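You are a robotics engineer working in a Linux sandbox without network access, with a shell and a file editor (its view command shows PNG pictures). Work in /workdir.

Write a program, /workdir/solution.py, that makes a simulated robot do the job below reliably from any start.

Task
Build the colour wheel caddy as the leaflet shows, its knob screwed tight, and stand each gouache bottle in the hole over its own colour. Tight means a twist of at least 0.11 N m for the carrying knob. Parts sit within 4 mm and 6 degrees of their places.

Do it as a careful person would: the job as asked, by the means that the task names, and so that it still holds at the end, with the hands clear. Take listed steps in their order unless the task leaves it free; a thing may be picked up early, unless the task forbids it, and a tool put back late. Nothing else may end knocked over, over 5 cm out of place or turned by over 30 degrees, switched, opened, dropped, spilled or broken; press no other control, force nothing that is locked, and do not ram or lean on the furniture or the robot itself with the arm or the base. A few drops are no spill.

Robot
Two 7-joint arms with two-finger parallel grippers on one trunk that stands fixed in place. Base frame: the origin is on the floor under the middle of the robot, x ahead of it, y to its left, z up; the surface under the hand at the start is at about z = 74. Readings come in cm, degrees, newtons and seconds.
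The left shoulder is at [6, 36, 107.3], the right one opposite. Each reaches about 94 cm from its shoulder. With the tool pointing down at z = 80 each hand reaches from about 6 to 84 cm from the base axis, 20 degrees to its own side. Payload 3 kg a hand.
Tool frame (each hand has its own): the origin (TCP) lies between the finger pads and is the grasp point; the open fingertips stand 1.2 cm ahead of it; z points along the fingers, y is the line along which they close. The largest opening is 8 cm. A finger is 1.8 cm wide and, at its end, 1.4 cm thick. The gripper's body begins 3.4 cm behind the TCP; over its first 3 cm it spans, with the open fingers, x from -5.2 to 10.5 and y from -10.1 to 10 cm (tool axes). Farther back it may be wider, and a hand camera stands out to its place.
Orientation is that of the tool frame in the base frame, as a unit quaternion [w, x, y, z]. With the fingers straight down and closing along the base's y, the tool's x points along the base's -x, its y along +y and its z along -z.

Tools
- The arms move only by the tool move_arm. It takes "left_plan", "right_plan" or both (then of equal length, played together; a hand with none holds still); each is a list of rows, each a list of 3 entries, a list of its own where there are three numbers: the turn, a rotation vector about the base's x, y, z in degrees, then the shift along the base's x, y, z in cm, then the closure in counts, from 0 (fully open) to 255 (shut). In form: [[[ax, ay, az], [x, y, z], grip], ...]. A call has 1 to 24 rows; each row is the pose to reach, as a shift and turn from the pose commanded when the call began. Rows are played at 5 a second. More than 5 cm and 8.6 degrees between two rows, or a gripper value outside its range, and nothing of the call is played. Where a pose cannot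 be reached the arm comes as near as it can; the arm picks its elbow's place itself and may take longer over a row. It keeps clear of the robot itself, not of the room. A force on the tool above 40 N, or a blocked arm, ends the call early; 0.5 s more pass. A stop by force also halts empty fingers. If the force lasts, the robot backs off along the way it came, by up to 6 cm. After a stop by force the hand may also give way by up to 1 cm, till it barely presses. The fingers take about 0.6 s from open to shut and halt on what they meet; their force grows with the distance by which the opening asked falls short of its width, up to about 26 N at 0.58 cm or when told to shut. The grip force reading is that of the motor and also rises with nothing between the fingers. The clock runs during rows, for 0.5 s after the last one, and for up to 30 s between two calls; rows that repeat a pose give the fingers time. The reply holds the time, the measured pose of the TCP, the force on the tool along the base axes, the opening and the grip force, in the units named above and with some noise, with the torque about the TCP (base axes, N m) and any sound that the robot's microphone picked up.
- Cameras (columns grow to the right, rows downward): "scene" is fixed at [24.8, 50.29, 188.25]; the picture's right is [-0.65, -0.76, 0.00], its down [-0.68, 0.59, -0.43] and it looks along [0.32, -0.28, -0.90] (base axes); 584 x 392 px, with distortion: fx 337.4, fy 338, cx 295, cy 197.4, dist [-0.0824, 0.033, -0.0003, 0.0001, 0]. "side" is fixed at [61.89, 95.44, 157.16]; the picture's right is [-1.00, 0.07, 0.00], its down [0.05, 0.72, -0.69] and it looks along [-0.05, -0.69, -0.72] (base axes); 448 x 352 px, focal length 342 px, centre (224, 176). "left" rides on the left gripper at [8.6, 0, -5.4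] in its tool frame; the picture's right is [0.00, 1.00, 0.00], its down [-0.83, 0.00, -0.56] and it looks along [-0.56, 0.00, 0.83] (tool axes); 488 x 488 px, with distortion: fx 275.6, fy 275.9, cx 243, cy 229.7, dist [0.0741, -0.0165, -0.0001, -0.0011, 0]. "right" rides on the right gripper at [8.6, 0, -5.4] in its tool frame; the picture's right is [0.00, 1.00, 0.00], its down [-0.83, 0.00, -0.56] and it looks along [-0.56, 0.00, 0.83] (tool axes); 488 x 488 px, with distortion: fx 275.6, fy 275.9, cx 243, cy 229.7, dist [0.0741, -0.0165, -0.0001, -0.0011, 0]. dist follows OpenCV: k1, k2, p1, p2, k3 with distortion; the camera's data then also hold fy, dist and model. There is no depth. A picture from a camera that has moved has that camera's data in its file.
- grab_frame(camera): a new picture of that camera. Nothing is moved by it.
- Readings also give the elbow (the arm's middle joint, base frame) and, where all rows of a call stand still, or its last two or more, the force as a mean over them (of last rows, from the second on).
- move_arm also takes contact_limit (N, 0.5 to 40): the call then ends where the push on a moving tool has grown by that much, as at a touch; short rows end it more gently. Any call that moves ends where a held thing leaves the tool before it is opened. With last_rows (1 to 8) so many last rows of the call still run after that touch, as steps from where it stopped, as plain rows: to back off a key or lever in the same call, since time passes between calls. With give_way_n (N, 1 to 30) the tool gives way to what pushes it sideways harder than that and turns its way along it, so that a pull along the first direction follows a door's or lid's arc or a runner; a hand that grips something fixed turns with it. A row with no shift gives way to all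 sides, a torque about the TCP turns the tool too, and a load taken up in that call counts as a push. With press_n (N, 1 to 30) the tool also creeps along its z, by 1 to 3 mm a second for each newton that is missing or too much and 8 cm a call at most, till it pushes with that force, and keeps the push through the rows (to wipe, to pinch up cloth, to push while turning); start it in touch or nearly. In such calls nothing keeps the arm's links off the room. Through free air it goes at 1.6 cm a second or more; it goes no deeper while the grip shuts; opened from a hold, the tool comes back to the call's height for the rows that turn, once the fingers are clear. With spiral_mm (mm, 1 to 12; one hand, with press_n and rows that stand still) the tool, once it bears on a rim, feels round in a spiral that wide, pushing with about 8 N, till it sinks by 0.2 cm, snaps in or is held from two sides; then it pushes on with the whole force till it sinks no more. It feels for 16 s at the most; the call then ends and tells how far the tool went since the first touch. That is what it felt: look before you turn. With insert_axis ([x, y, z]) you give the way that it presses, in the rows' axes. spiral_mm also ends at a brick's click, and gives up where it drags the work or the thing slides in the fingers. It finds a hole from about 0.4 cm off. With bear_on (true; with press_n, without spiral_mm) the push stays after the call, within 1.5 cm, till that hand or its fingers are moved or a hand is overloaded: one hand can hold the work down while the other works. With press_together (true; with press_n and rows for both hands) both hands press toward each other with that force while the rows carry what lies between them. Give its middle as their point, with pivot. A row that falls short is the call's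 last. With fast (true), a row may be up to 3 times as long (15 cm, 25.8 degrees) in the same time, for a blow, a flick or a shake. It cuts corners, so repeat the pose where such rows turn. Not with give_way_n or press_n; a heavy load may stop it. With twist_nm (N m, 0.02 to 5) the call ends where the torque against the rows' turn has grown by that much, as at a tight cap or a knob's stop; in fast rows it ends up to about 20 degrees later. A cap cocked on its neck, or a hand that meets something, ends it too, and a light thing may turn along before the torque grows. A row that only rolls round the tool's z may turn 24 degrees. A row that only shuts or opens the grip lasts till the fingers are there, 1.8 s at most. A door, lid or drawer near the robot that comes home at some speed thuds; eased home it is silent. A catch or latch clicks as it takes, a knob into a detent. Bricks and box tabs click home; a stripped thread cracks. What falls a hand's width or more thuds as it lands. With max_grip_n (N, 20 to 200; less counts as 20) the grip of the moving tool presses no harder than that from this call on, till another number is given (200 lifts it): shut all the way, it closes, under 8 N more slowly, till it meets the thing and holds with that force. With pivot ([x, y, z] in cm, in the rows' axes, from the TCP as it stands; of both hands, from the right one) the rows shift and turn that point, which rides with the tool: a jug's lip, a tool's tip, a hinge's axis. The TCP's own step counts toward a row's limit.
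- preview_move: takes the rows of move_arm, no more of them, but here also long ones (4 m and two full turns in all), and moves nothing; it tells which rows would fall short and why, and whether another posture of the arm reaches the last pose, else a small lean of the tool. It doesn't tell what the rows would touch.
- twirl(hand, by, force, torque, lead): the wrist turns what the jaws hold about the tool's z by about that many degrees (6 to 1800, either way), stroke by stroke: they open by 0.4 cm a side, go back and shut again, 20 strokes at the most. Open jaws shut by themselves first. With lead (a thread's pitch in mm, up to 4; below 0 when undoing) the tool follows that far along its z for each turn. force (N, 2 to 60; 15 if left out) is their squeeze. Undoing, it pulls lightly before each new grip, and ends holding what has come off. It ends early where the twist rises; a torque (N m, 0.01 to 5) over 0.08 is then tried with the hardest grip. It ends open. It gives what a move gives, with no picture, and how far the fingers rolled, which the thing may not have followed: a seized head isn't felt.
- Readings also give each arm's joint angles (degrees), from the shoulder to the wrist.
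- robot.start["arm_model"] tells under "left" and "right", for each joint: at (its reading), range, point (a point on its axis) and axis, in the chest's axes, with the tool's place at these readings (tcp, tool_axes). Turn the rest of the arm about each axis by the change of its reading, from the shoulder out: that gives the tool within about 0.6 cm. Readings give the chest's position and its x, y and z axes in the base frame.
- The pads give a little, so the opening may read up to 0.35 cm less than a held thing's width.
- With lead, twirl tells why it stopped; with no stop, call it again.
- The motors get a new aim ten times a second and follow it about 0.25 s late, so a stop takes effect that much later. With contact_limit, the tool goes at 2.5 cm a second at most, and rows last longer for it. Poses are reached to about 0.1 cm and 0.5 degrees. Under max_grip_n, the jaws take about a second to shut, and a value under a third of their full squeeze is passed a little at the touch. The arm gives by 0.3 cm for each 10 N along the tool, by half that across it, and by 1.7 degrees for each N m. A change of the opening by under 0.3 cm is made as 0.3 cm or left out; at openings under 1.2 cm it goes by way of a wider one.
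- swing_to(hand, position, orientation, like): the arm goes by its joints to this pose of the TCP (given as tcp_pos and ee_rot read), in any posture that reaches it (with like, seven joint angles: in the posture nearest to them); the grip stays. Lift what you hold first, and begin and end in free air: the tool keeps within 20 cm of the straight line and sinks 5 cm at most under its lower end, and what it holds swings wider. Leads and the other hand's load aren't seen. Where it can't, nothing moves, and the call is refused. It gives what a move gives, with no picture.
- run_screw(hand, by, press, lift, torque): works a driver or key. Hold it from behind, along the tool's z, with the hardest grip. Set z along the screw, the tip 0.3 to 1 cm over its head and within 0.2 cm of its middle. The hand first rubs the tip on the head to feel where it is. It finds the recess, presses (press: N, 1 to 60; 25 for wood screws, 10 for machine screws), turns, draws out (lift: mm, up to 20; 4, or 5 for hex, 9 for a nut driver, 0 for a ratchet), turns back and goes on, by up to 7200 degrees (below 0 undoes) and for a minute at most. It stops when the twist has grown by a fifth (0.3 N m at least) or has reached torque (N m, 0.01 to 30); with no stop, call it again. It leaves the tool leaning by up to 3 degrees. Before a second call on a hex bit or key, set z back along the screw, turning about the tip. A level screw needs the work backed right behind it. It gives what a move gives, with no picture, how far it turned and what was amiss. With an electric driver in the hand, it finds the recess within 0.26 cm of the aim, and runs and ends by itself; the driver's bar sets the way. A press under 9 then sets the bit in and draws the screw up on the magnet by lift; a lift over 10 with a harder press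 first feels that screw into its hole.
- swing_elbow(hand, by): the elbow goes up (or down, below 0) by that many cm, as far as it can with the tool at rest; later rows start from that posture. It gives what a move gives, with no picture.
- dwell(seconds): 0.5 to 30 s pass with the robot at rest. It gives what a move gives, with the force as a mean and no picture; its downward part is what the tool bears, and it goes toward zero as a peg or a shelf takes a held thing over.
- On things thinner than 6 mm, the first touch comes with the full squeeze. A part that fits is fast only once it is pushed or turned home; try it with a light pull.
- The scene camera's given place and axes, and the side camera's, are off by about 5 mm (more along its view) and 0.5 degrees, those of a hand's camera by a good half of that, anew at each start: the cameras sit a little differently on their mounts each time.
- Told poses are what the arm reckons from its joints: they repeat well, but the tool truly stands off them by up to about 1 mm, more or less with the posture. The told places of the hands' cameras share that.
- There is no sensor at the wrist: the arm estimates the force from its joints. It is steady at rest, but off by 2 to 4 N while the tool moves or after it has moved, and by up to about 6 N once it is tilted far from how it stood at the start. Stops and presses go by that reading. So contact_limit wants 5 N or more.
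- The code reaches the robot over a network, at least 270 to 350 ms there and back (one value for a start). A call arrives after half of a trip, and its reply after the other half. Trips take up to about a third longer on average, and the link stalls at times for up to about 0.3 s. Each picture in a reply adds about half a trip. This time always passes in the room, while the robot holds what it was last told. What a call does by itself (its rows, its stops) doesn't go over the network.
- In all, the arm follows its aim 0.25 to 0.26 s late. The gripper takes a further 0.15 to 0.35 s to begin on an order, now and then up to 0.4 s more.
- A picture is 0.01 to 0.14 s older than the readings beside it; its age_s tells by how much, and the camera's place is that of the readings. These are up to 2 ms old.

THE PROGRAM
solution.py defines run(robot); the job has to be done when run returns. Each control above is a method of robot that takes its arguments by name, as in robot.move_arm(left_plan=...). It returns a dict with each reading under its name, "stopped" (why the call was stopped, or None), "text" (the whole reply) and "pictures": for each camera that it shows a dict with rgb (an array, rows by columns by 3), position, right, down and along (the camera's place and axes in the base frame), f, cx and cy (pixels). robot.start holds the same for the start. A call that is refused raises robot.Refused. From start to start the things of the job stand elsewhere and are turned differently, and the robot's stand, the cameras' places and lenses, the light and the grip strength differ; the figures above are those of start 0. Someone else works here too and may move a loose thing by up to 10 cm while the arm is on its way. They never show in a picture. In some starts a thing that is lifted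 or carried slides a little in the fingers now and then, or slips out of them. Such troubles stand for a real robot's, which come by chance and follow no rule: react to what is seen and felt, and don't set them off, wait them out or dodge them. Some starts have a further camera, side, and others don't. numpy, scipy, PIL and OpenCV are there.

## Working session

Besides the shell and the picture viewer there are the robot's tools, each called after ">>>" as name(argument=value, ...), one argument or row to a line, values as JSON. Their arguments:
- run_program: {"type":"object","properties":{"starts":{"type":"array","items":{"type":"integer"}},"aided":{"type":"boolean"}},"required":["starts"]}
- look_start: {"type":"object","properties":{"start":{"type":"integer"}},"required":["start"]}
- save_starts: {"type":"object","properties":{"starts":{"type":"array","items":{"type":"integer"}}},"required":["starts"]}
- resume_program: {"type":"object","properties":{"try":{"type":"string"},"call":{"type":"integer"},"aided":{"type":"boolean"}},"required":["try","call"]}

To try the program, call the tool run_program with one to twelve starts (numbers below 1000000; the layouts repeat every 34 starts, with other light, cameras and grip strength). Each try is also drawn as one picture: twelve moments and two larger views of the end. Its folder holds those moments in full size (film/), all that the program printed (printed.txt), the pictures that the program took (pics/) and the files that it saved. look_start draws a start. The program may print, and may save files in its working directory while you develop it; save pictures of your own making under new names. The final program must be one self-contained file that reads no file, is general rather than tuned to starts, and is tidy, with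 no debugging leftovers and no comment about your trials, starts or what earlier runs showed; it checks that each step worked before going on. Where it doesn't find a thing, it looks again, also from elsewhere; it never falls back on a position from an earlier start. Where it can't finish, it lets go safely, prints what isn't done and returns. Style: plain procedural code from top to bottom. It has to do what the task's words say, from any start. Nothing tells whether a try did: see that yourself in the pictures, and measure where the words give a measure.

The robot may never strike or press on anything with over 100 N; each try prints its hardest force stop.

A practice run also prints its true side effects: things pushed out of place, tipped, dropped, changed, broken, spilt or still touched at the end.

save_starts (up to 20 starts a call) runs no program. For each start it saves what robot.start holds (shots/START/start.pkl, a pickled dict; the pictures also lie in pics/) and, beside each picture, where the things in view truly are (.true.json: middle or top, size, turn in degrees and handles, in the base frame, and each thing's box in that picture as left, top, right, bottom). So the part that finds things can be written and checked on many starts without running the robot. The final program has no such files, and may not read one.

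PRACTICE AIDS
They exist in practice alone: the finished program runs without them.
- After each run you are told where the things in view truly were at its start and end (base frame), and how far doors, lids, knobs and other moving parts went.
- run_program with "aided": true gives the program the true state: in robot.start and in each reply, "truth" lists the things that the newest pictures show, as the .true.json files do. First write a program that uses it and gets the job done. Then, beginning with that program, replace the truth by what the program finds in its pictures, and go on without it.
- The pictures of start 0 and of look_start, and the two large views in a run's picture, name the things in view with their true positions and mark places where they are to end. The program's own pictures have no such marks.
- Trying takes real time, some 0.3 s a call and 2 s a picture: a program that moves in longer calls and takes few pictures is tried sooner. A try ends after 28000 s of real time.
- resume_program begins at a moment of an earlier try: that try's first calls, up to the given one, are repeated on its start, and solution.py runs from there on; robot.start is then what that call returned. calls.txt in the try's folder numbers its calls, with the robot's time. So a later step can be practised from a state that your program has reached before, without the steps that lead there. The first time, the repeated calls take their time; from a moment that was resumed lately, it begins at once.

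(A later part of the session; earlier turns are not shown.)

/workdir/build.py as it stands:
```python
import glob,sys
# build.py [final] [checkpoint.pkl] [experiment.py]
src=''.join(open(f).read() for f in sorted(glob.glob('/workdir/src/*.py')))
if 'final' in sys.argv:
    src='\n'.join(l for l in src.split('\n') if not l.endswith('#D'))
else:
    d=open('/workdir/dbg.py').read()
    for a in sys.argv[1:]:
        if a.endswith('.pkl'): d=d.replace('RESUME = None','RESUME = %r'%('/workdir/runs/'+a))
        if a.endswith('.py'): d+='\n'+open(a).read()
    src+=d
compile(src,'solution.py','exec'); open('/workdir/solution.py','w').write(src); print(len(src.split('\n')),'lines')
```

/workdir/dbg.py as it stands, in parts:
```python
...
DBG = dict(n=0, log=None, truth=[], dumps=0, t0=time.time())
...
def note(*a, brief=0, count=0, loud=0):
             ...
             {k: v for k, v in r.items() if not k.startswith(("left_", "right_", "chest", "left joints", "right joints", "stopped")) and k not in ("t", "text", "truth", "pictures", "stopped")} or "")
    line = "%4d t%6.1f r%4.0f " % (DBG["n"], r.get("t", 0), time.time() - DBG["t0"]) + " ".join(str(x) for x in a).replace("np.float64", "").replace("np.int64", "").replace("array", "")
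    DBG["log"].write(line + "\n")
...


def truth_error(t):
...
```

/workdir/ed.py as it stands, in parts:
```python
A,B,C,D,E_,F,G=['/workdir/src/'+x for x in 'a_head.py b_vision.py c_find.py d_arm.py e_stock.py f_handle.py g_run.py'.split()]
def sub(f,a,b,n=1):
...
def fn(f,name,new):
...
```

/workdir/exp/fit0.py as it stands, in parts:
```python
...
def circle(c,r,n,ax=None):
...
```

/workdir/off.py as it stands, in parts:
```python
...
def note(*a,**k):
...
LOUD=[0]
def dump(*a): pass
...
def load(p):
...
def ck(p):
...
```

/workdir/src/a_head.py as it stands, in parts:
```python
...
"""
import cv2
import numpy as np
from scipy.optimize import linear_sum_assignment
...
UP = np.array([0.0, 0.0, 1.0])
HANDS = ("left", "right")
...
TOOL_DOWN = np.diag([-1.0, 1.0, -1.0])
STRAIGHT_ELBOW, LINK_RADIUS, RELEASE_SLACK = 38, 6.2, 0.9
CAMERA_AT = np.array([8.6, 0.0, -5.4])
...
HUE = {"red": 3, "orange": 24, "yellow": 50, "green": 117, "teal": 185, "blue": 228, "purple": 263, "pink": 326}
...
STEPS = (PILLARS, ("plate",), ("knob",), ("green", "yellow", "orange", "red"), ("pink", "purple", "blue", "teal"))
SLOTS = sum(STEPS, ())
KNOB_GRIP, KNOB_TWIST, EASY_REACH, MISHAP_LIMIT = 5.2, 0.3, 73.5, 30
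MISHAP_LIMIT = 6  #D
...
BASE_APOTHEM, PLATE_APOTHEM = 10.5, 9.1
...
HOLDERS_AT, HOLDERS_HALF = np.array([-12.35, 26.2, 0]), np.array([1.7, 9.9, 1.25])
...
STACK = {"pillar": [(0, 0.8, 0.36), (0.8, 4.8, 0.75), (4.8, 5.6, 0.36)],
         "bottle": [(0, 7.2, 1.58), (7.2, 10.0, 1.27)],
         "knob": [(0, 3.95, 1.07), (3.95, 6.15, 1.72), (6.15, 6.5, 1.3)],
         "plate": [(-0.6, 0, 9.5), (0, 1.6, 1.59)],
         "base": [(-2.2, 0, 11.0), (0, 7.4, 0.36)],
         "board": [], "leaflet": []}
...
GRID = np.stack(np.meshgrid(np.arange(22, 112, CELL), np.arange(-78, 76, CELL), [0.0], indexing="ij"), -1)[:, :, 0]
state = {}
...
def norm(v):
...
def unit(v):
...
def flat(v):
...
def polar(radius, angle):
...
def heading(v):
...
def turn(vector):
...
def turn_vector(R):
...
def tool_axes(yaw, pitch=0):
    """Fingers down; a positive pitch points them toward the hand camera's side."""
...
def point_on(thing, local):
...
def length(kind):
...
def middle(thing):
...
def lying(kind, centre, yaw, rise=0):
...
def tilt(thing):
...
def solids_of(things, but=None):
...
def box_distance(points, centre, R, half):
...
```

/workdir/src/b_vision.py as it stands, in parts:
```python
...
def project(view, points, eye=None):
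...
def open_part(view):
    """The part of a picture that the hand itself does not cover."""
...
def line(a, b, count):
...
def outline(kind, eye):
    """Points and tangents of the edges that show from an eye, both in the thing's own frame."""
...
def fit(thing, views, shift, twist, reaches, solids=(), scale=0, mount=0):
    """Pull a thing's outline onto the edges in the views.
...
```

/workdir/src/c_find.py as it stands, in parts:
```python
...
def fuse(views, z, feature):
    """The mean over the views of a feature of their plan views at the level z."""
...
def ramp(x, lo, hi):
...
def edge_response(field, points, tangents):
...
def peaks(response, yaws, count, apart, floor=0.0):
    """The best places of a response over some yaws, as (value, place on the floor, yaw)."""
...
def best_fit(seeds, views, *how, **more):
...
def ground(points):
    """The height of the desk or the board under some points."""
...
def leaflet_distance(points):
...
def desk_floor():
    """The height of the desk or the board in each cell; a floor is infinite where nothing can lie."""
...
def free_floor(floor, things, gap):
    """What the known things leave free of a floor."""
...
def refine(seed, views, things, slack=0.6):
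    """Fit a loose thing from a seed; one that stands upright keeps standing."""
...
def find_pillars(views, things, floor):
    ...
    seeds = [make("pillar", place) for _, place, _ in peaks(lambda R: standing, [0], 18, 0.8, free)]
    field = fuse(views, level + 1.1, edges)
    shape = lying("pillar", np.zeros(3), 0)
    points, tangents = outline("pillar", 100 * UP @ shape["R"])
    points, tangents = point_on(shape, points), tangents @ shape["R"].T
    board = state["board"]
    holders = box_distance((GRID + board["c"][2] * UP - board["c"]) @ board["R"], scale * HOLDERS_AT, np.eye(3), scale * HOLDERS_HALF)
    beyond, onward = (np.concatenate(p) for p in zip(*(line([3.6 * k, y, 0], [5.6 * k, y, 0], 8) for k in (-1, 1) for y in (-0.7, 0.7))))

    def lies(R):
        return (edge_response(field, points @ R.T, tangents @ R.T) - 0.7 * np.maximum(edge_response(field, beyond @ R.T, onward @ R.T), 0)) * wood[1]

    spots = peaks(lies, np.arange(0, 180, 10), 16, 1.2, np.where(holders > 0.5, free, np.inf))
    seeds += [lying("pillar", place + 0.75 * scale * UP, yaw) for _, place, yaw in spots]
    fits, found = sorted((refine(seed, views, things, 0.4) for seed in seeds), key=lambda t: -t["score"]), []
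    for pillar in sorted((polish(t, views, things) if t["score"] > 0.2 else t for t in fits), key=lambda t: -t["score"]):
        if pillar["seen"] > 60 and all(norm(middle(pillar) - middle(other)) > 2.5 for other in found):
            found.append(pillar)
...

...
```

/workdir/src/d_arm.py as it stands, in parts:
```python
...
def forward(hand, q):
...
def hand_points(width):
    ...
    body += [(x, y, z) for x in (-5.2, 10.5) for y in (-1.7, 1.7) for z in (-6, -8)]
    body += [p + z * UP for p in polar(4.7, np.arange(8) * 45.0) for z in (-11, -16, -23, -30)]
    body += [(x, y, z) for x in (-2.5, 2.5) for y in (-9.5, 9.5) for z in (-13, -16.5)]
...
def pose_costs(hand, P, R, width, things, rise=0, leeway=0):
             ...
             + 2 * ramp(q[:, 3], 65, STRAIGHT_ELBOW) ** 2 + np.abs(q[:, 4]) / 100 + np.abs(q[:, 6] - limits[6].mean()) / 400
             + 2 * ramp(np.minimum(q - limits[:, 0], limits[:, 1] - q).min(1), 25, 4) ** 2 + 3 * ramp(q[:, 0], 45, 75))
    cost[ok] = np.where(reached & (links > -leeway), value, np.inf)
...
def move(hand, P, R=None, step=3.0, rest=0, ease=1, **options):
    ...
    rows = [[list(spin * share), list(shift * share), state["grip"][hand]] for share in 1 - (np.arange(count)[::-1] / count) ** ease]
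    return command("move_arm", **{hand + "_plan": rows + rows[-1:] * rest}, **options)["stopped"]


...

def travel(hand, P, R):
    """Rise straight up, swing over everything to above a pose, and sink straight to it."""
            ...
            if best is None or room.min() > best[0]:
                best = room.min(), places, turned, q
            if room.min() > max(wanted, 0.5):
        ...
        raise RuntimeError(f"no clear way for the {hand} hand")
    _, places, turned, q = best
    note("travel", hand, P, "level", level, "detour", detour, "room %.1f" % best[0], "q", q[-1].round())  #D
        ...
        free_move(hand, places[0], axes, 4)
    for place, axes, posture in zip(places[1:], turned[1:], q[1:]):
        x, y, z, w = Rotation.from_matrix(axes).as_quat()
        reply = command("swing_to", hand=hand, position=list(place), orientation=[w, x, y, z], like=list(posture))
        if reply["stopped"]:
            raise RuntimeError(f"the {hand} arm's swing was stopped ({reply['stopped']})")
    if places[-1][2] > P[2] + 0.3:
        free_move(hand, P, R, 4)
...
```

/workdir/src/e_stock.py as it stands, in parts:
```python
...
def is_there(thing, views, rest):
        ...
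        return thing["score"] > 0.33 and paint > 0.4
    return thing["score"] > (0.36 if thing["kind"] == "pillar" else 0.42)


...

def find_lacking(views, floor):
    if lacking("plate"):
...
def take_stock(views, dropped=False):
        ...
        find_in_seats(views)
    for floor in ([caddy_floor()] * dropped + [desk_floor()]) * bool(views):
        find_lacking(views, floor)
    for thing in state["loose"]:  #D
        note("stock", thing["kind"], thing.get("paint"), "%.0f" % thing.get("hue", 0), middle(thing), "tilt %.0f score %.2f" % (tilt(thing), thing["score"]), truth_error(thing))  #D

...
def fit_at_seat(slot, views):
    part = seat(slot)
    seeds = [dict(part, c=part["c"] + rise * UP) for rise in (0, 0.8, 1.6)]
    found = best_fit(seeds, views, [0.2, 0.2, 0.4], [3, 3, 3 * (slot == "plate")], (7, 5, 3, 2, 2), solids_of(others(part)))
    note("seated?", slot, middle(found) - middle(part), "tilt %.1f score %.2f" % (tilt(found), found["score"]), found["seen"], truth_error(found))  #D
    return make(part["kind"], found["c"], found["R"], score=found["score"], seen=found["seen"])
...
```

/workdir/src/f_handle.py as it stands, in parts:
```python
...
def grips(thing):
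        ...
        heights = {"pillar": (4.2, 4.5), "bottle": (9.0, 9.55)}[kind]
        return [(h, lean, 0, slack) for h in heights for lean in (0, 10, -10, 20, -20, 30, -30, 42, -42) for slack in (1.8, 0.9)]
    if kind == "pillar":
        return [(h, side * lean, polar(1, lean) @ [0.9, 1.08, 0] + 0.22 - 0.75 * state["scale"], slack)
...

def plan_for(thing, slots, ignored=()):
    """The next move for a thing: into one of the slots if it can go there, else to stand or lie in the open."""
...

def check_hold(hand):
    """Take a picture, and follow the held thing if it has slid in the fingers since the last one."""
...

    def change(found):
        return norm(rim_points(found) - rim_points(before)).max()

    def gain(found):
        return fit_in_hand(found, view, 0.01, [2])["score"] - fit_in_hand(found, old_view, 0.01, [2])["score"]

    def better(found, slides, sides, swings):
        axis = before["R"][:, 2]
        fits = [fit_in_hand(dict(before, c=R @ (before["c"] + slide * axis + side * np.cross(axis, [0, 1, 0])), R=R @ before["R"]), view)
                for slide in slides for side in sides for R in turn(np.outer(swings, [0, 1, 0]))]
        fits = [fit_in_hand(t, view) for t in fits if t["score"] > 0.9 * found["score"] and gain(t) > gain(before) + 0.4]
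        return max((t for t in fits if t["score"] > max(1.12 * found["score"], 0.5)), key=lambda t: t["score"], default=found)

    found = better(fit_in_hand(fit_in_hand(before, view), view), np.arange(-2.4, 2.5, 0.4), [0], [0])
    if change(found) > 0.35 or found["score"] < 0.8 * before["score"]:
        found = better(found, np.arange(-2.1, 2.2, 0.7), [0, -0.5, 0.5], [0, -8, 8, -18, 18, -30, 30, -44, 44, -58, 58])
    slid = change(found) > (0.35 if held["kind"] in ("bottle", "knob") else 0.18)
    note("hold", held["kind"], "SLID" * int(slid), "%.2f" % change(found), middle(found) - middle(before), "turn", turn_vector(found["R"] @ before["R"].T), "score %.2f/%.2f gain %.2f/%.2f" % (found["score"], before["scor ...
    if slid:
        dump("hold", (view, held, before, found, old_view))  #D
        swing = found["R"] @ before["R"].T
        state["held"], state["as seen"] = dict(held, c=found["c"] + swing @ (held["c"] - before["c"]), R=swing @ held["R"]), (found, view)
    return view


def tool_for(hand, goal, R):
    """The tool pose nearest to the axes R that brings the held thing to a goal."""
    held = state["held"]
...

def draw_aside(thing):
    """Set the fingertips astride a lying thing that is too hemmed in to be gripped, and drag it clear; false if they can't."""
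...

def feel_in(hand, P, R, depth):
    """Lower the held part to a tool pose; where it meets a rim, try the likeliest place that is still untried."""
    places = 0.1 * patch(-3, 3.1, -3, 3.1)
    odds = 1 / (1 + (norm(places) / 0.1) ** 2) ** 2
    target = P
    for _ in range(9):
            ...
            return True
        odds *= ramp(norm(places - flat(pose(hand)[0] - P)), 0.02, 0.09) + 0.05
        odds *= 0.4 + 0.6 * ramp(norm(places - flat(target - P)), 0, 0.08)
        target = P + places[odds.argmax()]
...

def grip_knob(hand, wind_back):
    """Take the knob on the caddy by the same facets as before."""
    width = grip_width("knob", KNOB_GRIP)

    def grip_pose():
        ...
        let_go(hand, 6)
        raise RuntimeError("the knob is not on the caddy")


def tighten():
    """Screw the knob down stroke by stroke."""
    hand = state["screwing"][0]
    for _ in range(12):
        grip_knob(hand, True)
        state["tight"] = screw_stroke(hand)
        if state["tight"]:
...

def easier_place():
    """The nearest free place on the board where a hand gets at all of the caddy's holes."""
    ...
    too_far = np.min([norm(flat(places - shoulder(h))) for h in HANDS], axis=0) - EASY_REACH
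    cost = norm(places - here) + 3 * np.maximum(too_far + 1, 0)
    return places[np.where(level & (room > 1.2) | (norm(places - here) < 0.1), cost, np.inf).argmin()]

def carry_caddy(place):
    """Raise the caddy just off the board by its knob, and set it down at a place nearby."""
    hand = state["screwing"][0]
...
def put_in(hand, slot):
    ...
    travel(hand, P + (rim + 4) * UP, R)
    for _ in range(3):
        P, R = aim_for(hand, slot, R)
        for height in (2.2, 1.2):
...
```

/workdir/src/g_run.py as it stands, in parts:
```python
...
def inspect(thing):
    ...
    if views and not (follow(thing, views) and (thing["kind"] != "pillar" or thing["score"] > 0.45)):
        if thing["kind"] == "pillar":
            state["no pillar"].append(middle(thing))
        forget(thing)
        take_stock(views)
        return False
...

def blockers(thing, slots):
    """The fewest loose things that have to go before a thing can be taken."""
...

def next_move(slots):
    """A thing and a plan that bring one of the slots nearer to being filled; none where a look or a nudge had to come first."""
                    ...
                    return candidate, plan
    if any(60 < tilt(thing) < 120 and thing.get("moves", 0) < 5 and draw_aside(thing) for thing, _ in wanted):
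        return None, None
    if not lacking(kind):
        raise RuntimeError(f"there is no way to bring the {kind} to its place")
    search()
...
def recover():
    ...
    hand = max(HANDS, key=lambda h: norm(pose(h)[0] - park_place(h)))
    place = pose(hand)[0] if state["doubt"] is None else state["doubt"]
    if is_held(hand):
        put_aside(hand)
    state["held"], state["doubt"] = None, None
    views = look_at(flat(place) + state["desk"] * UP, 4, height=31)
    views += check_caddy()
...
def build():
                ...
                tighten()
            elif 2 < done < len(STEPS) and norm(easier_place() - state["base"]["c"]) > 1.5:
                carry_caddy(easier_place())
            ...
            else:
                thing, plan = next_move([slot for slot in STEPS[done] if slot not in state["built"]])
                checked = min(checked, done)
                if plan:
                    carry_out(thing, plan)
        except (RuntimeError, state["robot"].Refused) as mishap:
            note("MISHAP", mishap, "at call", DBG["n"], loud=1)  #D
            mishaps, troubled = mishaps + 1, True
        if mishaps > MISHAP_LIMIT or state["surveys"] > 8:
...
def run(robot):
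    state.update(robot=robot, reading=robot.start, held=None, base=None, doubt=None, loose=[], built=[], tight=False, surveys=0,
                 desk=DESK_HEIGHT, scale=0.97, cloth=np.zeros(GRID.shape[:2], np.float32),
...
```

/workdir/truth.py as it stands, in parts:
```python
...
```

```bash
cd /workdir && python3 - <<'E'
from ed import *
# 1 hold check
sub(F,'''def check_hold(hand):''','''def sameness(thing, view, old_view):
    """How alike two pictures are within the outline of a thing in the hand, up to 1."""
    mask = np.zeros(view["image"].shape[:2], np.uint8)
    for a, b, r in STACK[thing["kind"]][thing["kind"] == "plate":]:
        rims = point_on(thing, np.concatenate([circle([0, 0, z], r, 16)[0] for z in (a, b)]))
        cv2.fillConvexPoly(mask, cv2.convexHull(project(view, view["P"] + rims @ view["R"].T).astype(np.int32)), 1)
    mask = cv2.erode(mask * (open_part(view) > 0), np.ones((9, 9))) > 0
    shades = [np.log(10 + v["image"]) for v in (view, old_view)]
    new, old = ((cv2.GaussianBlur(s, (0, 0), 1.2) - cv2.GaussianBlur(s, (0, 0), 2.4))[mask].ravel() for s in shades)
    return new @ old / (norm(new) * norm(old) + 1e-9)


def check_hold(hand):''')
s=open(F).read(); a=s.index('    def change(found):'); b=s.index('    return view\n\n\ndef tool_for')
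s=s[:a]+'''    def change(found):
        return norm(rim_points(found) - rim_points(before)).max()

    def gain(found):
        return fit_in_hand(found, view, 0.01, [2])["score"] - fit_in_hand(found, old_view, 0.01, [2])["score"]

    def better(found, slides, sides, swings):
        axis = before["R"][:, 2]
        fits = [fit_in_hand(dict(before, c=R @ (before["c"] + slide * axis + side * np.cross(axis, [0, 1, 0])), R=R @ before["R"]), view)
                for slide in slides for side in sides for R in turn(np.outer(swings, [0, 1, 0]))]
        fits = [fit_in_hand(t, view) for t in fits if t["score"] > 0.9 * found["score"] and gain(t) > enough]
        return max((t for t in fits if t["score"] > max(1.12 * found["score"], 0.5)), key=lambda t: t["score"], default=found)

    note("hold", held["kind"], "same %.2f" % sameness(before, view, old_view), truth_error(in_room(held, view["P"], view["R"])))  #D
    if sameness(before, view, old_view) > 0.65:
        state["as seen"] = before, view
        return view
    enough = max(0.6 + 2 * gain(before), 0.1)
    found = better(fit_in_hand(fit_in_hand(before, view), view), np.arange(-2.4, 2.5, 0.4), [0], [0])
    if change(found) > 0.35 or found["score"] < 0.8 * before["score"]:
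        found = better(found, np.arange(-2.1, 2.2, 0.7), [0, -0.5, 0.5], [0, -8, 8, -18, 18, -30, 30, -44, 44, -58, 58])
    note("hold", held["kind"], "SLID" * int(gain(found) > enough), "%.2f" % change(found), middle(found) - middle(before), "turn", turn_vector(found["R"] @ before["R"].T), "score %.2f/%.2f gain %.2f/%.2f" % (found["score"], before["score"], gain(found), gain(before)), truth_error(in_room(held, view["P"], view["R"])))  #D
    if gain(found) > enough:
        dump("hold", (view, held, before, found, old_view))  #D
        swing = found["R"] @ before["R"].T
        state["held"], state["as seen"] = dict(held, c=found["c"] + swing @ (held["c"] - before["c"]), R=swing @ held["R"]), (found, view)
'''+s[b:]; open(F,'w').write(s)
# 2 seat fit
sub(E_,'''    seeds = [dict(part, c=part["c"] + rise * UP) for rise in (0, 0.8, 1.6)]
    found = best_fit(seeds, views, [0.2, 0.2, 0.4], [3, 3, 3 * (slot == "plate")], (7, 5, 3, 2, 2), solids_of(others(part)))
''','''    twist, solids = [3, 3, 3 * (slot == "plate")], solids_of(others(part))
    home = fit(part, views, [0.2, 0.2, 0.1], twist, (5, 3, 2, 2), solids)
    found = best_fit([dict(part, c=part["c"] + rise * UP) for rise in (0, 0.8, 1.6)], views, [0.2, 0.2, 0.4], twist, (7, 5, 3, 2, 2), solids)
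    found = home if home["score"] > 0.9 * found["score"] else found
''')
sub(E_,'"%.0f" % thing.get("hue", 0)','"%.0f" % (thing.get("hue") or 0)')
# 3 lying pillars
s=open(C).read(); a=s.index('    field = fuse(views, level + 1.1, edges)\n    shape'); b=s.index('    fits, found = sorted((refine(seed')
s=s[:a]+'''    shape = lying("pillar", np.zeros(3), 0)
    points, tangents = outline("pillar", 100 * UP @ shape["R"])
    points, tangents = point_on(shape, points), tangents @ shape["R"].T
    board = state["board"]
    holders = box_distance((GRID + board["c"][2] * UP - board["c"]) @ board["R"], scale * HOLDERS_AT, np.eye(3), scale * HOLDERS_HALF)
    bare = np.where(holders > 0, free_floor(floor, things, 0.3), np.inf)
    field = sum(fuse(views, z + 0.75 * scale, edges) * (bare == z) for z in np.unique(floor[np.isfinite(floor)]))
    beyond, onward = (np.concatenate(p) for p in zip(*(line([3.6 * k, y, 0], [5.6 * k, y, 0], 8) for k in (-1, 1) for y in (-0.7, 0.7))))

    def lies(R):
        return (edge_response(field, points @ R.T, tangents @ R.T) - 0.7 * np.maximum(edge_response(field, beyond @ R.T, onward @ R.T), 0)) * wood[1]

    spots = peaks(lies, np.arange(0, 180, 10), 22, 0.9, np.where(holders > 0.3, free, np.inf))
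    seeds += [lying("pillar", place + 0.75 * scale * UP, yaw) for _, place, yaw in spots]
'''+s[b:]; open(C,'w').write(s)
E
python3 t18.py; python3 - <<'E'
import sys; sys.path.insert(0,'/workdir')
from off import *
LOUD[0]=1
views=load('025_start19/d_unseated_0173.pkl'); fit_at_seat('pillar 1',views)
part=seat('pillar 1'); print(fit(part, views, [0.2, 0.2, 0.1], [3,3,0], (5, 3, 2, 2), solids_of(others(part)))['score'])
LOUD[0]=0
for f in sorted(glob.glob('/workdir/runs/02[35]_*/d_survey*')):
    views=load(f[14:]); state['loose']=[t for t in state['loose'] if t['kind']!='pillar']
    print(f[14:26],[('%.2f'%t['score']+('L' if tilt(t)>30 else '')+('' if min(norm(middle(t)-x['centre']) for x in DBG['truth'] if 'pillar' in x['name'])<.6 else 'F')) for t in find_pillars(views,all_things(),desk_floor())[:6]])
E
```

```text
   seeds [(0, array([66.6, 33.6]), 90, 0.23)]
recover_0380 [(array([66.49, 33.6 , 75.88]), 0.69), (array([ 69.18, -21.58,  77.75]), 0.38)] 0.69 3
   seeds []
inspect_0421 [(array([62.3 , 25.77, 77.77]), 0.36), (array([70.7 , 20.32, 77.87]), 0.28)] 0.69 2
   seeds [(0, array([66.6, 33.6]), 90, 0.3), (2, array([66.6, 32.4]), 60, 0.18), (9, array([66.6, 34.6]), 80, 0.13)]
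inspect_0428 [(array([66.51, 33.61, 75.85]), 0.69), (array([69.03, 35.96, 75.91]), 0.28)] 0.68 4
   seeds [(0, array([66.6, 33.6]), 90, 0.22), (10, array([66.6, 32.4]), 60, 0.14), (17, array([66.4, 34.4]), 80, 0.12)]
inspect_0434 [(array([66.49, 33.59, 75.88]), 0.7), (array([68.97, 35.99, 75.81]), 0.3)] 0.7 5
   seeds [(0, array([66.6, 33.6]), 90, 0.3), (1, array([66.4, 32.8]), 70, 0.19), (7, array([66.6, 34.6]), 90, 0.14), (13, array([66.8, 35.4]), 140, 0.12)]
inspect_0440 [(array([66.48, 33.59, 75.84]), 0.7), (array([68.98, 36.05, 75.85]), 0.33)] 0.69 5
seated? pillar 1 [-0.01 -0.02  0.  ] tilt 0.3 score 0.69 104 TRUE[spacer e[-0.05 -0.03 -0.02] tilt 0.3/0]
0.6937955486604124
023_start0/d ['0.81', '0.79', '0.79', '0.70L', '0.33F', '0.32F']
023_start11/ ['0.84', '0.79', '0.77', '0.62L', '0.31F', '0.31F']
023_start16/ ['0.78', '0.77', '0.77', '0.72', '0.44F', '0.35F']
023_start19/ ['0.69', '0.69', '0.68', '0.62', '0.34F', '0.31LF']
023_start20/ ['0.78', '0.76', '0.75', '0.57L', '0.43F', '0.38F']
023_start26/ ['0.83', '0.81', '0.77', '0.73', '0.38F', '0.35F']
023_start28/ ['0.74', '0.73', '0.72', '0.68', '0.43F', '0.29LF']
023_start33/ ['0.81', '0.79', '0.77', '0.77', '0.50LF', '0.32LF']
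025_start1/d ['0.78', '0.75', '0.73', '0.65', '0.29LF', '0.26F']
025_start10/ ['0.73', '0.68', '0.68', '0.64', '0.34LF', '0.31LF']
025_start19/ ['0.71', '0.71', '0.69', '0.62', '0.34F', '0.34F']
025_start2/d ['0.82', '0.81', '0.81', '0.79', '0.37LF', '0.31LF']
025_start20/ ['0.78', '0.75', '0.74', '0.60L', '0.41F', '0.38F']
025_start26/ ['0.85', '0.82', '0.76', '0.76', '0.38F', '0.34LF']
025_start28/ ['0.74', '0.73', '0.72', '0.68', '0.42F', '0.30F']
025_start3/d ['0.82', '0.80', '0.79', '0.79', '0.39LF', '0.38F']
025_start33/ ['0.80', '0.79', '0.79', '0.77', '0.36LF', '0.31LF']
025_start4/d ['0.80', '0.79', '0.76', '0.75', '0.27F', '0.20LF']
025_start8/d ['0.83', '0.81', '0.72', '0.70', '0.25F', '0.23LF']
025_start9/d ['0.74', '0.72', '0.68', '0.58L', '0.38LF', '0.32F']
```

```bash
cd /workdir && python3 - <<'E'
from ed import *
# 4 floors compete for pillars
fn(E_,'find_lacking','''
def find_lacking(views, floors):
    for floor in floors:
        if lacking("plate"):
            state["loose"] += find_plate(views, all_things(), floor)
        if lacking("bottle"):
            add_bottles(find_standing_bottles(views, all_things(), floor), views)
        for paint in HUE:
            known = [b["paint"] for b in loose("bottle")] + state["built"]
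            alike = ("red", "orange") if paint in ("red", "orange") else (paint,)
            if any(p not in known for p in alike):
                add_bottles(find_lying_bottle(views, all_things(), floor, paint), views)
        if lacking("knob"):
            state["loose"] += find_knob(views, all_things(), floor)
    if lacking("pillar"):
        found = sorted((p for floor in floors for p in find_pillars(views, all_things(), floor)), key=lambda p: -p["score"])
        note("pillar scores", [(middle(p)[:2].round(), round(tilt(p)), round(p["score"], 2)) for p in found[:7]])  #D
        found = [p for p in found if p["score"] > 0.48 - 0.04 * state["surveys"] and is_there(p, views, all_things())
                 and all(norm(middle(p) - place) > 1 for place in state["no pillar"])]
        state["loose"] += found[:lacking("pillar")]
''')
sub(E_,'''    for floor in ([caddy_floor()] * dropped + [desk_floor()]) * bool(views):
        find_lacking(views, floor)
''','''    if views:
        find_lacking(views, [desk_floor()] + [caddy_floor()] * dropped)
''')
sub(E_,'''    return thing["score"] > (0.36 if thing["kind"] == "pillar" else 0.42)
''','''    if thing["kind"] == "pillar":
        return thing["score"] > 0.36 and solid_distance(middle(thing)[None], solids_of(rest))[0] > 0.3
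    return thing["score"] > 0.42
''')
sub(G,'''    if not lacking(kind):
        raise RuntimeError(f"there is no way''','''    for thing in loose(kind) * (kind == "pillar"):
        state["no pillar"].append(middle(thing))
        forget(thing)
    if not lacking(kind):
        raise RuntimeError(f"there is no way''')
# 5
sub(G,'''    place = pose(hand)[0] if state["doubt"] is None else state["doubt"]
    if is_held(hand):
        put_aside(hand)
''','''    if is_held(hand):
        put_aside(hand)
    place = pose(hand)[0] if state["doubt"] is None else state["doubt"]
''')
# 6 swing
sub(D,'''    for place, axes, posture in zip(places[1:], turned[1:], q[1:]):
        x, y, z, w = Rotation.from_matrix(axes).as_quat()
        reply = command("swing_to", hand=hand, position=list(place), orientation=[w, x, y, z], like=list(posture))
        if reply["stopped"]:
            raise RuntimeError(f"the {hand} arm's swing was stopped ({reply['stopped']})")
''','''    for start, end in zip(q, q[1:]):
        swing(hand, start, end)
''')
sub(D,'best = room.min(), places, turned, q','best = room.min(), places, q',0)
sub(D,'_, places, turned, q = best','_, places, q = best')
sub(D,'''def travel(hand, P, R):''','''def swing(hand, start, end):
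    """Go by the joints from one posture to another, in halves if the robot refuses the whole."""
    P, R, _, _ = forward(hand, end[None])
    x, y, z, w = Rotation.from_matrix(R[0]).as_quat()
    try:
        stopped = command("swing_to", hand=hand, position=list(P[0]), orientation=[w, x, y, z], like=list(end))["stopped"]
    except state["robot"].Refused:
        note("REFUSED", start.round(), end.round(), state["reading"][hand + "_joint angles"], count=1)  #D
        if np.abs(end - start).max() < 25:
            return free_move(hand, P[0], R[0])
        swing(hand, start, (start + end) / 2)
        return swing(hand, (start + end) / 2, end)
    if stopped:
        raise RuntimeError(f"the {hand} arm's swing was stopped ({stopped})")


def travel(hand, P, R):''')
sub(F,'swing = found["R"] @','spin = found["R"] @'); sub(F,'c=found["c"] + swing @ (held["c"] - before["c"]), R=swing @','c=found["c"] + spin @ (held["c"] - before["c"]), R=spin @')
# 10 wrist, lean abort
sub(D,'polar(4.7, np.arange(8) * 45.0) for z in (-11, -16, -23, -30)]','polar(5.4, np.arange(12) * 30.0) for z in (-11, -14, -17, -20, -23.5, -27, -30)]')
sub(D,'''+ 3 * ramp(q[:, 0], 45, 75))''','''+ 3 * ramp(q[:, 0], 45, 75) + 3 * ramp(links, 2, 0) ** 2)''')
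sub(D,'''    return command("move_arm", **{hand + "_plan": rows + rows[-1:] * rest}, **options)["stopped"]
''','''    reply = command("move_arm", **{hand + "_plan": rows + rows[-1:] * rest}, **options)
    if "leant on" in reply["text"] or "blocked" in (reply["stopped"] or ""):
        back = unit(here - pose(hand)[0]) + 2 * UP
        command("move_arm", **{hand + "_plan": [[[0, 0, 0], list(back * share), state["grip"][hand]] for share in (0.5, 1)]})
        raise RuntimeError(f"the {hand} arm touched something")
    return reply["stopped"]
''')
# 9
sub(F,'''        return [(h, lean, 0, slack) for h in heights for lean in (0, 10, -10, 20, -20, 30, -30, 42, -42) for slack in (1.8, 0.9)]
''','''        leans = (0, 10, -10, 20, -20, 30, -30, 42, -42) + (52, -52, 62, -62) * (kind == "bottle")
        return [(h, lean, 0, slack) for h in heights for lean in leans for slack in (1.8, 0.9)]
''')
# 11
sub(F,'''def feel_in(hand, P, R, depth):''','''def feel_in(hand, P, R, depth, doubt):''')
sub(F,'''    odds = 1 / (1 + (norm(places) / 0.1) ** 2) ** 2
''','''    odds = 1 / (1 + (norm(places) / doubt) ** 2) ** 2
''')
sub(F,'''        odds *= ramp(norm(places - flat(pose(hand)[0] - P)), 0.02, 0.09) + 0.05
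''','''        odds *= ramp(norm(places - flat(pose(hand)[0] - P)), 0.2 * doubt, 0.9 * doubt) + 0.05
''')
sub(F,'''    for _ in range(3):
        P, R = aim_for(hand, slot, R)''','''    for doubt in (0.1, 0.15):
        P, R = aim_for(hand, slot, R)''')
sub(F,'feel_in(hand, P, R, depth):\n            break','feel_in(hand, P, R, depth, doubt):\n            break')
# 7 rod
sub(F,'''def easier_place():''','''def grip_rod(shift):
    """Take the base by the top of its rod, in a way that also serves after a shift; tells with which hand."""
    R = np.array([tool_axes(yaw, pitch) for yaw in range(0, 360, 15) for pitch in (0, 15, -15)])
    P = np.tile(point_on(state["base"], ROD_GRIP * UP), (len(R), 1))
    costs = {h: pose_costs(h, P, R, 2.4, all_things(), 7) + pose_costs(h, P + shift, R, 2.4, state["loose"], 7) for h in HANDS}
    hand = min(HANDS, key=lambda h: costs[h].min())
    if not np.isfinite(costs[hand].min()):
        raise RuntimeError("there is no way to take the base")
    R = R[costs[hand].argmin()]
    make_way_for(hand)
    travel(hand, P[0] + 6 * UP, R)
    set_opening(hand, 2.4)
    if not measure_caddy([look(hand)]):
        raise RuntimeError("the caddy is not where it was")
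    for rise in (1.5, 0):
        move(hand, point_on(state["base"], (ROD_GRIP + rise) * UP), R, 0.6, contact_limit=9)
    shut(hand)
    if opening(hand) < 0.25:
        let_go(hand, 6)
        raise RuntimeError("the grip on the base's rod missed")
    return hand


def easier_place():''')
sub(F,'''    hand = state["screwing"][0]
    grip_knob(hand, False)
    state.setdefault''','''    state["carries"] += 1
    hand = grip_knob(False) if state["tight"] else grip_rod(flat(place - state["base"]["c"]))
    state.setdefault''')
sub(F,'by its knob, and set','by its knob or rod, and set')
sub(F,'''def grip_knob(hand, wind_back):
    """Take the knob on the caddy by the same facets as before."""
    width = grip_width("knob", KNOB_GRIP)
''','''def grip_knob(wind_back):
    """Take the knob on the caddy by the same facets as before; tells with which hand."""
    hand, width = state["screwing"][0], grip_width("knob", KNOB_GRIP)
''')
sub(F,'''        raise RuntimeError("the knob is not on the caddy")
''','''        raise RuntimeError("the knob is not on the caddy")
    return hand
''')
sub(F,'''    hand = state["screwing"][0]
    for _ in range(12):
        grip_knob(hand, True)
''','''    for _ in range(12):
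        hand = grip_knob(True)
''')
sub(F,'''    cost = norm(places - here) + 3 * np.maximum(too_far + 1, 0)
''','''    cost = norm(places - here) + 3 * np.maximum(np.maximum(too_far + 1, 16 - leaflet_distance(places)), 0)
''')
sub(A,'KNOB_GRIP, KNOB_TWIST, EASY_REACH, MISHAP_LIMIT = 5.2, 0.3','ROD_GRIP, KNOB_GRIP, KNOB_TWIST, EASY_REACH, MISHAP_LIMIT = 6.5, 5.2, 0.3')
sub(G,'''            elif 2 < done < len(STEPS) and norm(''','''            elif done in (0, 3, 4) and state["carries"] < 4 and norm(''')
sub(G,'surveys=0,','surveys=0, carries=0,')
# 8
fn(F,'draw_aside','''
def rolling_poses(thing, way):
    """Tool poses that set the fingers' sides behind a lying thing, and how far under its top they reach."""
    centre = point_on(thing, {"pillar": 2.8, "bottle": 3.4, "knob": 3.6}[thing["kind"]] * UP)
    behind, pitch, spin = (a.ravel() for a in np.meshgrid(np.arange(0, 3.3, 0.4), np.arange(-50, 51, 10), [0, 180]))
    R = np.array([tool_axes(heading(way) + s, p) for p, s in zip(pitch, spin)])
    P = centre - behind[:, None] * way + 6 * UP
    points, room = hand_points(ROLLING_WIDTH)
    for _ in range(70):
        tips = placed(P - 0.1 * UP, R, points[room < 0.2])
        P[:, 2] -= 0.1 * (np.minimum(solid_distance(tips, solids_of([thing])), tips[..., 2] - ground(tips) - 0.3).min(1) > 0.1)
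    return P, R, rim_points(thing)[:, 2].max() - tips[..., 2].min(1)


def roll_aside(thing):
    """Roll a lying thing that can't be gripped where it is toward free room or toward the robot; false if there is no way."""
    thing.update(levelled(thing))
    rest, best = others(thing), dict(cost=np.inf)
    axis = point_on(thing, np.linspace(0, length(thing["kind"]), 5)[:, None] * UP)
    for way in (thing["R"][:, 1], -thing["R"][:, 1]):
        path = axis + np.arange(9)[:, None, None] * way
        gaps = np.minimum(solid_distance(path, solids_of(rest)), leaflet_distance(path)).min(1)
        steps = ground(path[:, :, None] + np.outer([-3.4, 3.4], way)).max((1, 2)) > ground(path).max(1)
        reach = np.min([norm(flat(path[:, 2] - shoulder(h))) for h in HANDS], axis=0)
        merit = 2 * np.minimum(gaps, 4.5) - np.maximum(reach - 78, 0) - 3 * steps - 0.1 * np.arange(9)
        merit[np.minimum.accumulate(gaps) < min(gaps[0], 2) - 0.1] = -np.inf
        far = merit.argmax()
        P, R, bite = rolling_poses(thing, way)
        shifts = np.where(bite > 0.8, far + 0.3, min(2 * far, 4))[:, None] * way
        for hand in HANDS * bool(far):
            cost = sum(pose_costs(hand, P + k * shifts, R, ROLLING_WIDTH, rest, 5) for k in (0, 0.5, 1)) / 3 - 4 * np.minimum(bite, 1.6) - merit[far]
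            if cost.min() < best["cost"]:
                best = dict(cost=cost.min(), hand=hand, P=P[cost.argmin()], R=R[cost.argmin()], shift=shifts[cost.argmin()], bite=bite[cost.argmin()])
    note("PLAN roll aside", thing["kind"], thing.get("paint"), {k: v for k, v in best.items() if k != "R"}, best.get("R", np.eye(3))[:, 2])  #D
    if not np.isfinite(best["cost"]):
        return False
    hand, P, R = best["hand"], best["P"], best["R"]
    make_way_for(hand)
    travel(hand, P + 4 * UP, R)
    set_opening(hand, ROLLING_WIDTH)
    move(hand, P - 0.4 * (best["bite"] < 0.8) * UP, R, 0.2, contact_limit=6)
    move(hand, pose(hand)[0] + best["shift"] - 0.1 * UP, R, 0.15, contact_limit=18)
    free_move(hand, pose(hand)[0] + 5 * UP, R, 1)
    thing.update(c=thing["c"] + flat(pose(hand)[0] - P) / (1 + (best["bite"] < 0.8)), inspected=False, rolls=thing.get("rolls", 0) + 1)
    return True
''')
sub(G,'thing.get("moves", 0) < 5 and draw_aside(thing)','thing.get("rolls", 0) < 5 and roll_aside(thing)')
sub(A,'STRAIGHT_ELBOW, LINK_RADIUS, RELEASE_SLACK = 38, 6.2, 0.9','STRAIGHT_ELBOW, LINK_RADIUS, RELEASE_SLACK, ROLLING_WIDTH = 38, 6.2, 0.9, 1.8')
E
cat > t16.py <<'E'
from off import *
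import off
LOUD[0]=1
class Stop(Exception): pass
def mw(h): raise Stop
off.make_way_for=mw
for c,p in (('023_start28/c_0526.pkl','green'),('025_start8/c_0527.pkl','green')):
    ck(c); t0=time.time()
    thing=[t for t in state['loose'] if t.get('paint')==p][0]; print(middle(thing))
    try: roll_aside(thing)
    except Stop: print(time.time()-t0)
thing=[t for t in state['loose'] if t.get('paint')=='orange'][0]; p=plan_for(thing,['orange']); print(p and (p['cost'],p['hold'],p['goal']['c']))
for c in ('025_start33/c_0076.pkl','025_start10/c_0078.pkl','025_start8/c_0074.pkl'):
    ck(c); print(state['base']['c'],easier_place())
    try: grip_rod(easier_place()-state['base']['c'])
    except Stop: print('ok')
E
python3 t16.py 2>&1 | sed 's/np.float64//g;s/np.int64//g;s/array//g'
```

```text
[ 61.81 -50.25  75.33]
PLAN roll aside bottle green {'cost': (-8.714826914762932), 'hand': 'right', 'P': ([ 61.93, -48.67,  78.13]), 'shift': ([-3.99,  0.32, -0.  ]), 'bite': (0.08191239776756731)} [ 0.17 -0.01 -0.98]
0.9802761077880859
[ 93.67 -42.81  75.1 ]
PLAN roll aside bottle green {'cost': inf} [0. 0. 1.]
((6.73326662229908), ((9.55, 52, 0, 1.8), (165)), ([66.14,  1.79, 75.49]))
[79.7   9.73 77.12] [74.7  12.73 77.12]
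ok
[76.58 11.71 75.85] [74.58 12.71 75.85]
ok
[74.99  2.07 76.29] [70.99  4.07 76.29]
ok
```

```bash
cd /workdir && cat > t18.py <<'E'
from off import *
ck('025_start8/c_0527.pkl'); thing=[t for t in state['loose'] if t.get('paint')=='green'][0]; thing.update(levelled(thing)); rest=others(thing)
way=thing['R'][:,1]; way=way*-np.sign(way[0]); P,R,bite=rolling_poses(thing,way); h='right'
pts,room=hand_points(1.8); cl=room_distance(h,placed(P,R,pts),rest)-room; q,ok=inverse(h,P,R); ok2=inverse(h,P+5*UP,R,q)[1]; li=room_distance(h,link_points(h,q),rest)-LINK_RADIUS
for k in np.flatnonzero(ok)[::3]: print(P[k],R[k,:,2],'%.2f'%bite[k],'cl %.2f'%cl[k].min(),pts[cl[k].argmin()],ok2[k],'li %.2f'%li[k].min(),li[k].argmin(),q[k].round())
E
python3 t18.py
```

```text
[ 94.09 -41.35  78.1 ] [ 0.74 -0.21 -0.64] -0.01 cl -1.48 [10.5 -1.7 -3.9] True li -0.09 7 [ -1.  81. -10.  46. -39.   5.  55.]
[ 94.48 -41.46  78.1 ] [ 0.62 -0.18 -0.77] 0.01 cl 0.29 [10.5 -1.7 -3.9] True li -1.22 7 [ -3.  83.  -1.  41. -23.  19.  32.]
[ 94.09 -41.35  78.1 ] [ 0.74 -0.21 -0.64] -0.01 cl 2.58 [-5.2 -1.7 -3.9] True li -0.09 7 [  -1.   81.  -10.   46.  -39.    5. -125.]
```

```bash
cd /workdir && python3 - <<'E'
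from ed import *
sub(F,'''def roll_aside(thing):
    """Roll a lying thing that can't be gripped where it is toward free room or toward the robot; false if there is no way."""
    thing.update(levelled(thing))
    rest, best = others(thing), dict(cost=np.inf)
''','''def rolling_plan(thing, ignored=()):
    """A way to roll a lying thing toward free room or toward the robot, or None."""
    if not 60 < tilt(thing) < 120 or thing.get("rolls", 0) > 7:
        return None
    thing.update(levelled(thing))
    rest, best = [t for t in others(thing) if not any(t is i for i in ignored)], dict(cost=np.inf)
''')
sub(F,'''    note("PLAN roll aside", thing["kind"], thing.get("paint"), {k: v for k, v in best.items() if k != "R"}, best.get("R", np.eye(3))[:, 2])  #D
    if not np.isfinite(best["cost"]):
        return False
    hand, P, R = best["hand"], best["P"], best["R"]
''','''    return best if np.isfinite(best["cost"]) else None


def roll_aside(thing, plan):
    note("PLAN roll aside", thing["kind"], thing.get("paint"), middle(thing), {k: v for k, v in plan.items() if k != "R"}, plan["R"][:, 2])  #D
    hand, P, R, on_top = plan["hand"], plan["P"], plan["R"], plan["bite"] < 0.8
''')
sub(F,'0.4 * (best["bite"] < 0.8) * UP','0.4 * on_top * UP')
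sub(F,'best["shift"] - 0.1 * UP','plan["shift"] - 0.4 * on_top * UP')
sub(F,'(1 + (best["bite"] < 0.8))','(1 + on_top)')
fn(G,'blockers','''
def blockers(thing, planner):
    """The fewest loose things that have to go before a planner finds a plan for a thing."""
    near = sorted((t for t in state["loose"] if t is not thing and t["kind"] != "plate" and norm(middle(t) - middle(thing)) < 32),
                  key=lambda t: -norm(middle(t) - middle(thing)))
    if not planner(thing, near):
        return []
    for other in list(near):
        fewer = [t for t in near if t is not other]
        if fewer and planner(thing, fewer):
            near = fewer
    return near
''')
fn(G,'next_move','''
def choices(wanted):
    """Things with a planner to try on each: the wanted ones, then those in their way, then rolling."""
    for thing, slots in wanted:
        yield thing, partial(plan_for, slots=slots)
    for thing, slots in wanted:
        for other in blockers(thing, partial(plan_for, slots=slots)):
            yield other, plan_for
            yield from ((t, plan_for) for t in blockers(other, plan_for))
    for thing, _ in wanted:
        yield thing, rolling_plan
        yield from ((t, plan_for) for t in blockers(thing, rolling_plan))


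def advance(slots):
    """Make one move, or take one look, that brings one of the slots nearer to being filled."""
    kind = kind_of(slots[0])
    wanted = [(t, [slot for slot in slots if t.get("paint", slot) == slot]) for t in loose(kind)]
    wanted = sorted(((t, own) for t, own in wanted if own), key=lambda pair: (
        len(pair[0].get("tried", ())) // 2, norm(flat(middle(pair[0]) - state["base"]["c"])) > BASE_APOTHEM, not pair[0].get("moves"),
        is_upright(pair[0]) == (kind == "pillar"), pair[0]["score"] < 0.6))
    for thing, planner in choices(wanted):
        if not thing.get("inspected") and (not is_upright(thing) or thing["score"] < 0.6) and not inspect(thing):
            return
        plan = planner(thing)
        if plan:
            return carry_out(thing, plan) if "goal" in plan else roll_aside(thing, plan)
    for thing in loose(kind) * (kind == "pillar"):
        state["no pillar"].append(middle(thing))
        forget(thing)
    if not lacking(kind):
        raise RuntimeError(f"there is no way to bring the {kind} to its place")
    search()
''')
sub(G,'''                thing, plan = next_move([slot for slot in STEPS[done] if slot not in state["built"]])
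                checked = min(checked, done)
                if plan:
                    carry_out(thing, plan)
''','''                checked = min(checked, done)
                advance([slot for slot in STEPS[done] if slot not in state["built"]])
''')
sub(F,'def plan_for(thing, slots, ignored=()):','def plan_for(thing, ignored=(), slots=()):')
sub(A,'import cv2\n','from functools import partial\n\nimport cv2\n')
sub(G,'''            mishaps, troubled = mishaps + 1, True''','''            print("Mishap:", mishap)  #F
            mishaps, troubled = mishaps + 1, True''')
sub('/workdir/build.py',"not l.endswith('#D'))","not l.endswith('#D')).replace('  #F','')")
sub('/workdir/build.py',"    d=open(","    src='\\n'.join(l for l in src.split('\\n') if not l.endswith('#F'))\n    d=open(")
E
grep -n "plan_for(" src/*.py | cut -c1-120; ls runs/025_start20/c_04*; python3 build.py 025_start20/c_0474.pkl
```

```text
src/f_handle.py:118:def plan_for(thing, ignored=(), slots=()):
runs/025_start20/c_0443.pkl
runs/025_start20/c_0474.pkl
runs/025_start20/c_0487.pkl
2167 lines
```

```bash
cd /workdir && python3 build.py && cat > mis.sh <<'E'
#!/bin/bash
for r in runs/$1_*; do echo == $r; grep -E "MISHAP|NOT SEATED|passed its limit|leant|REFUSED|roll aside|carried|SLID" $r/log.txt | sed -E 's/ t *[0-9.]+ r *[0-9]+//; s/the (left|right) hand was stopped in row [0-9]+ \((left|right) hand\): //; s/; the commanded.*//; s/ at call.*//' | cut -c1-${2:-140}; done
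E
chmod +x mis.sh
```

```text
2167 lines
```

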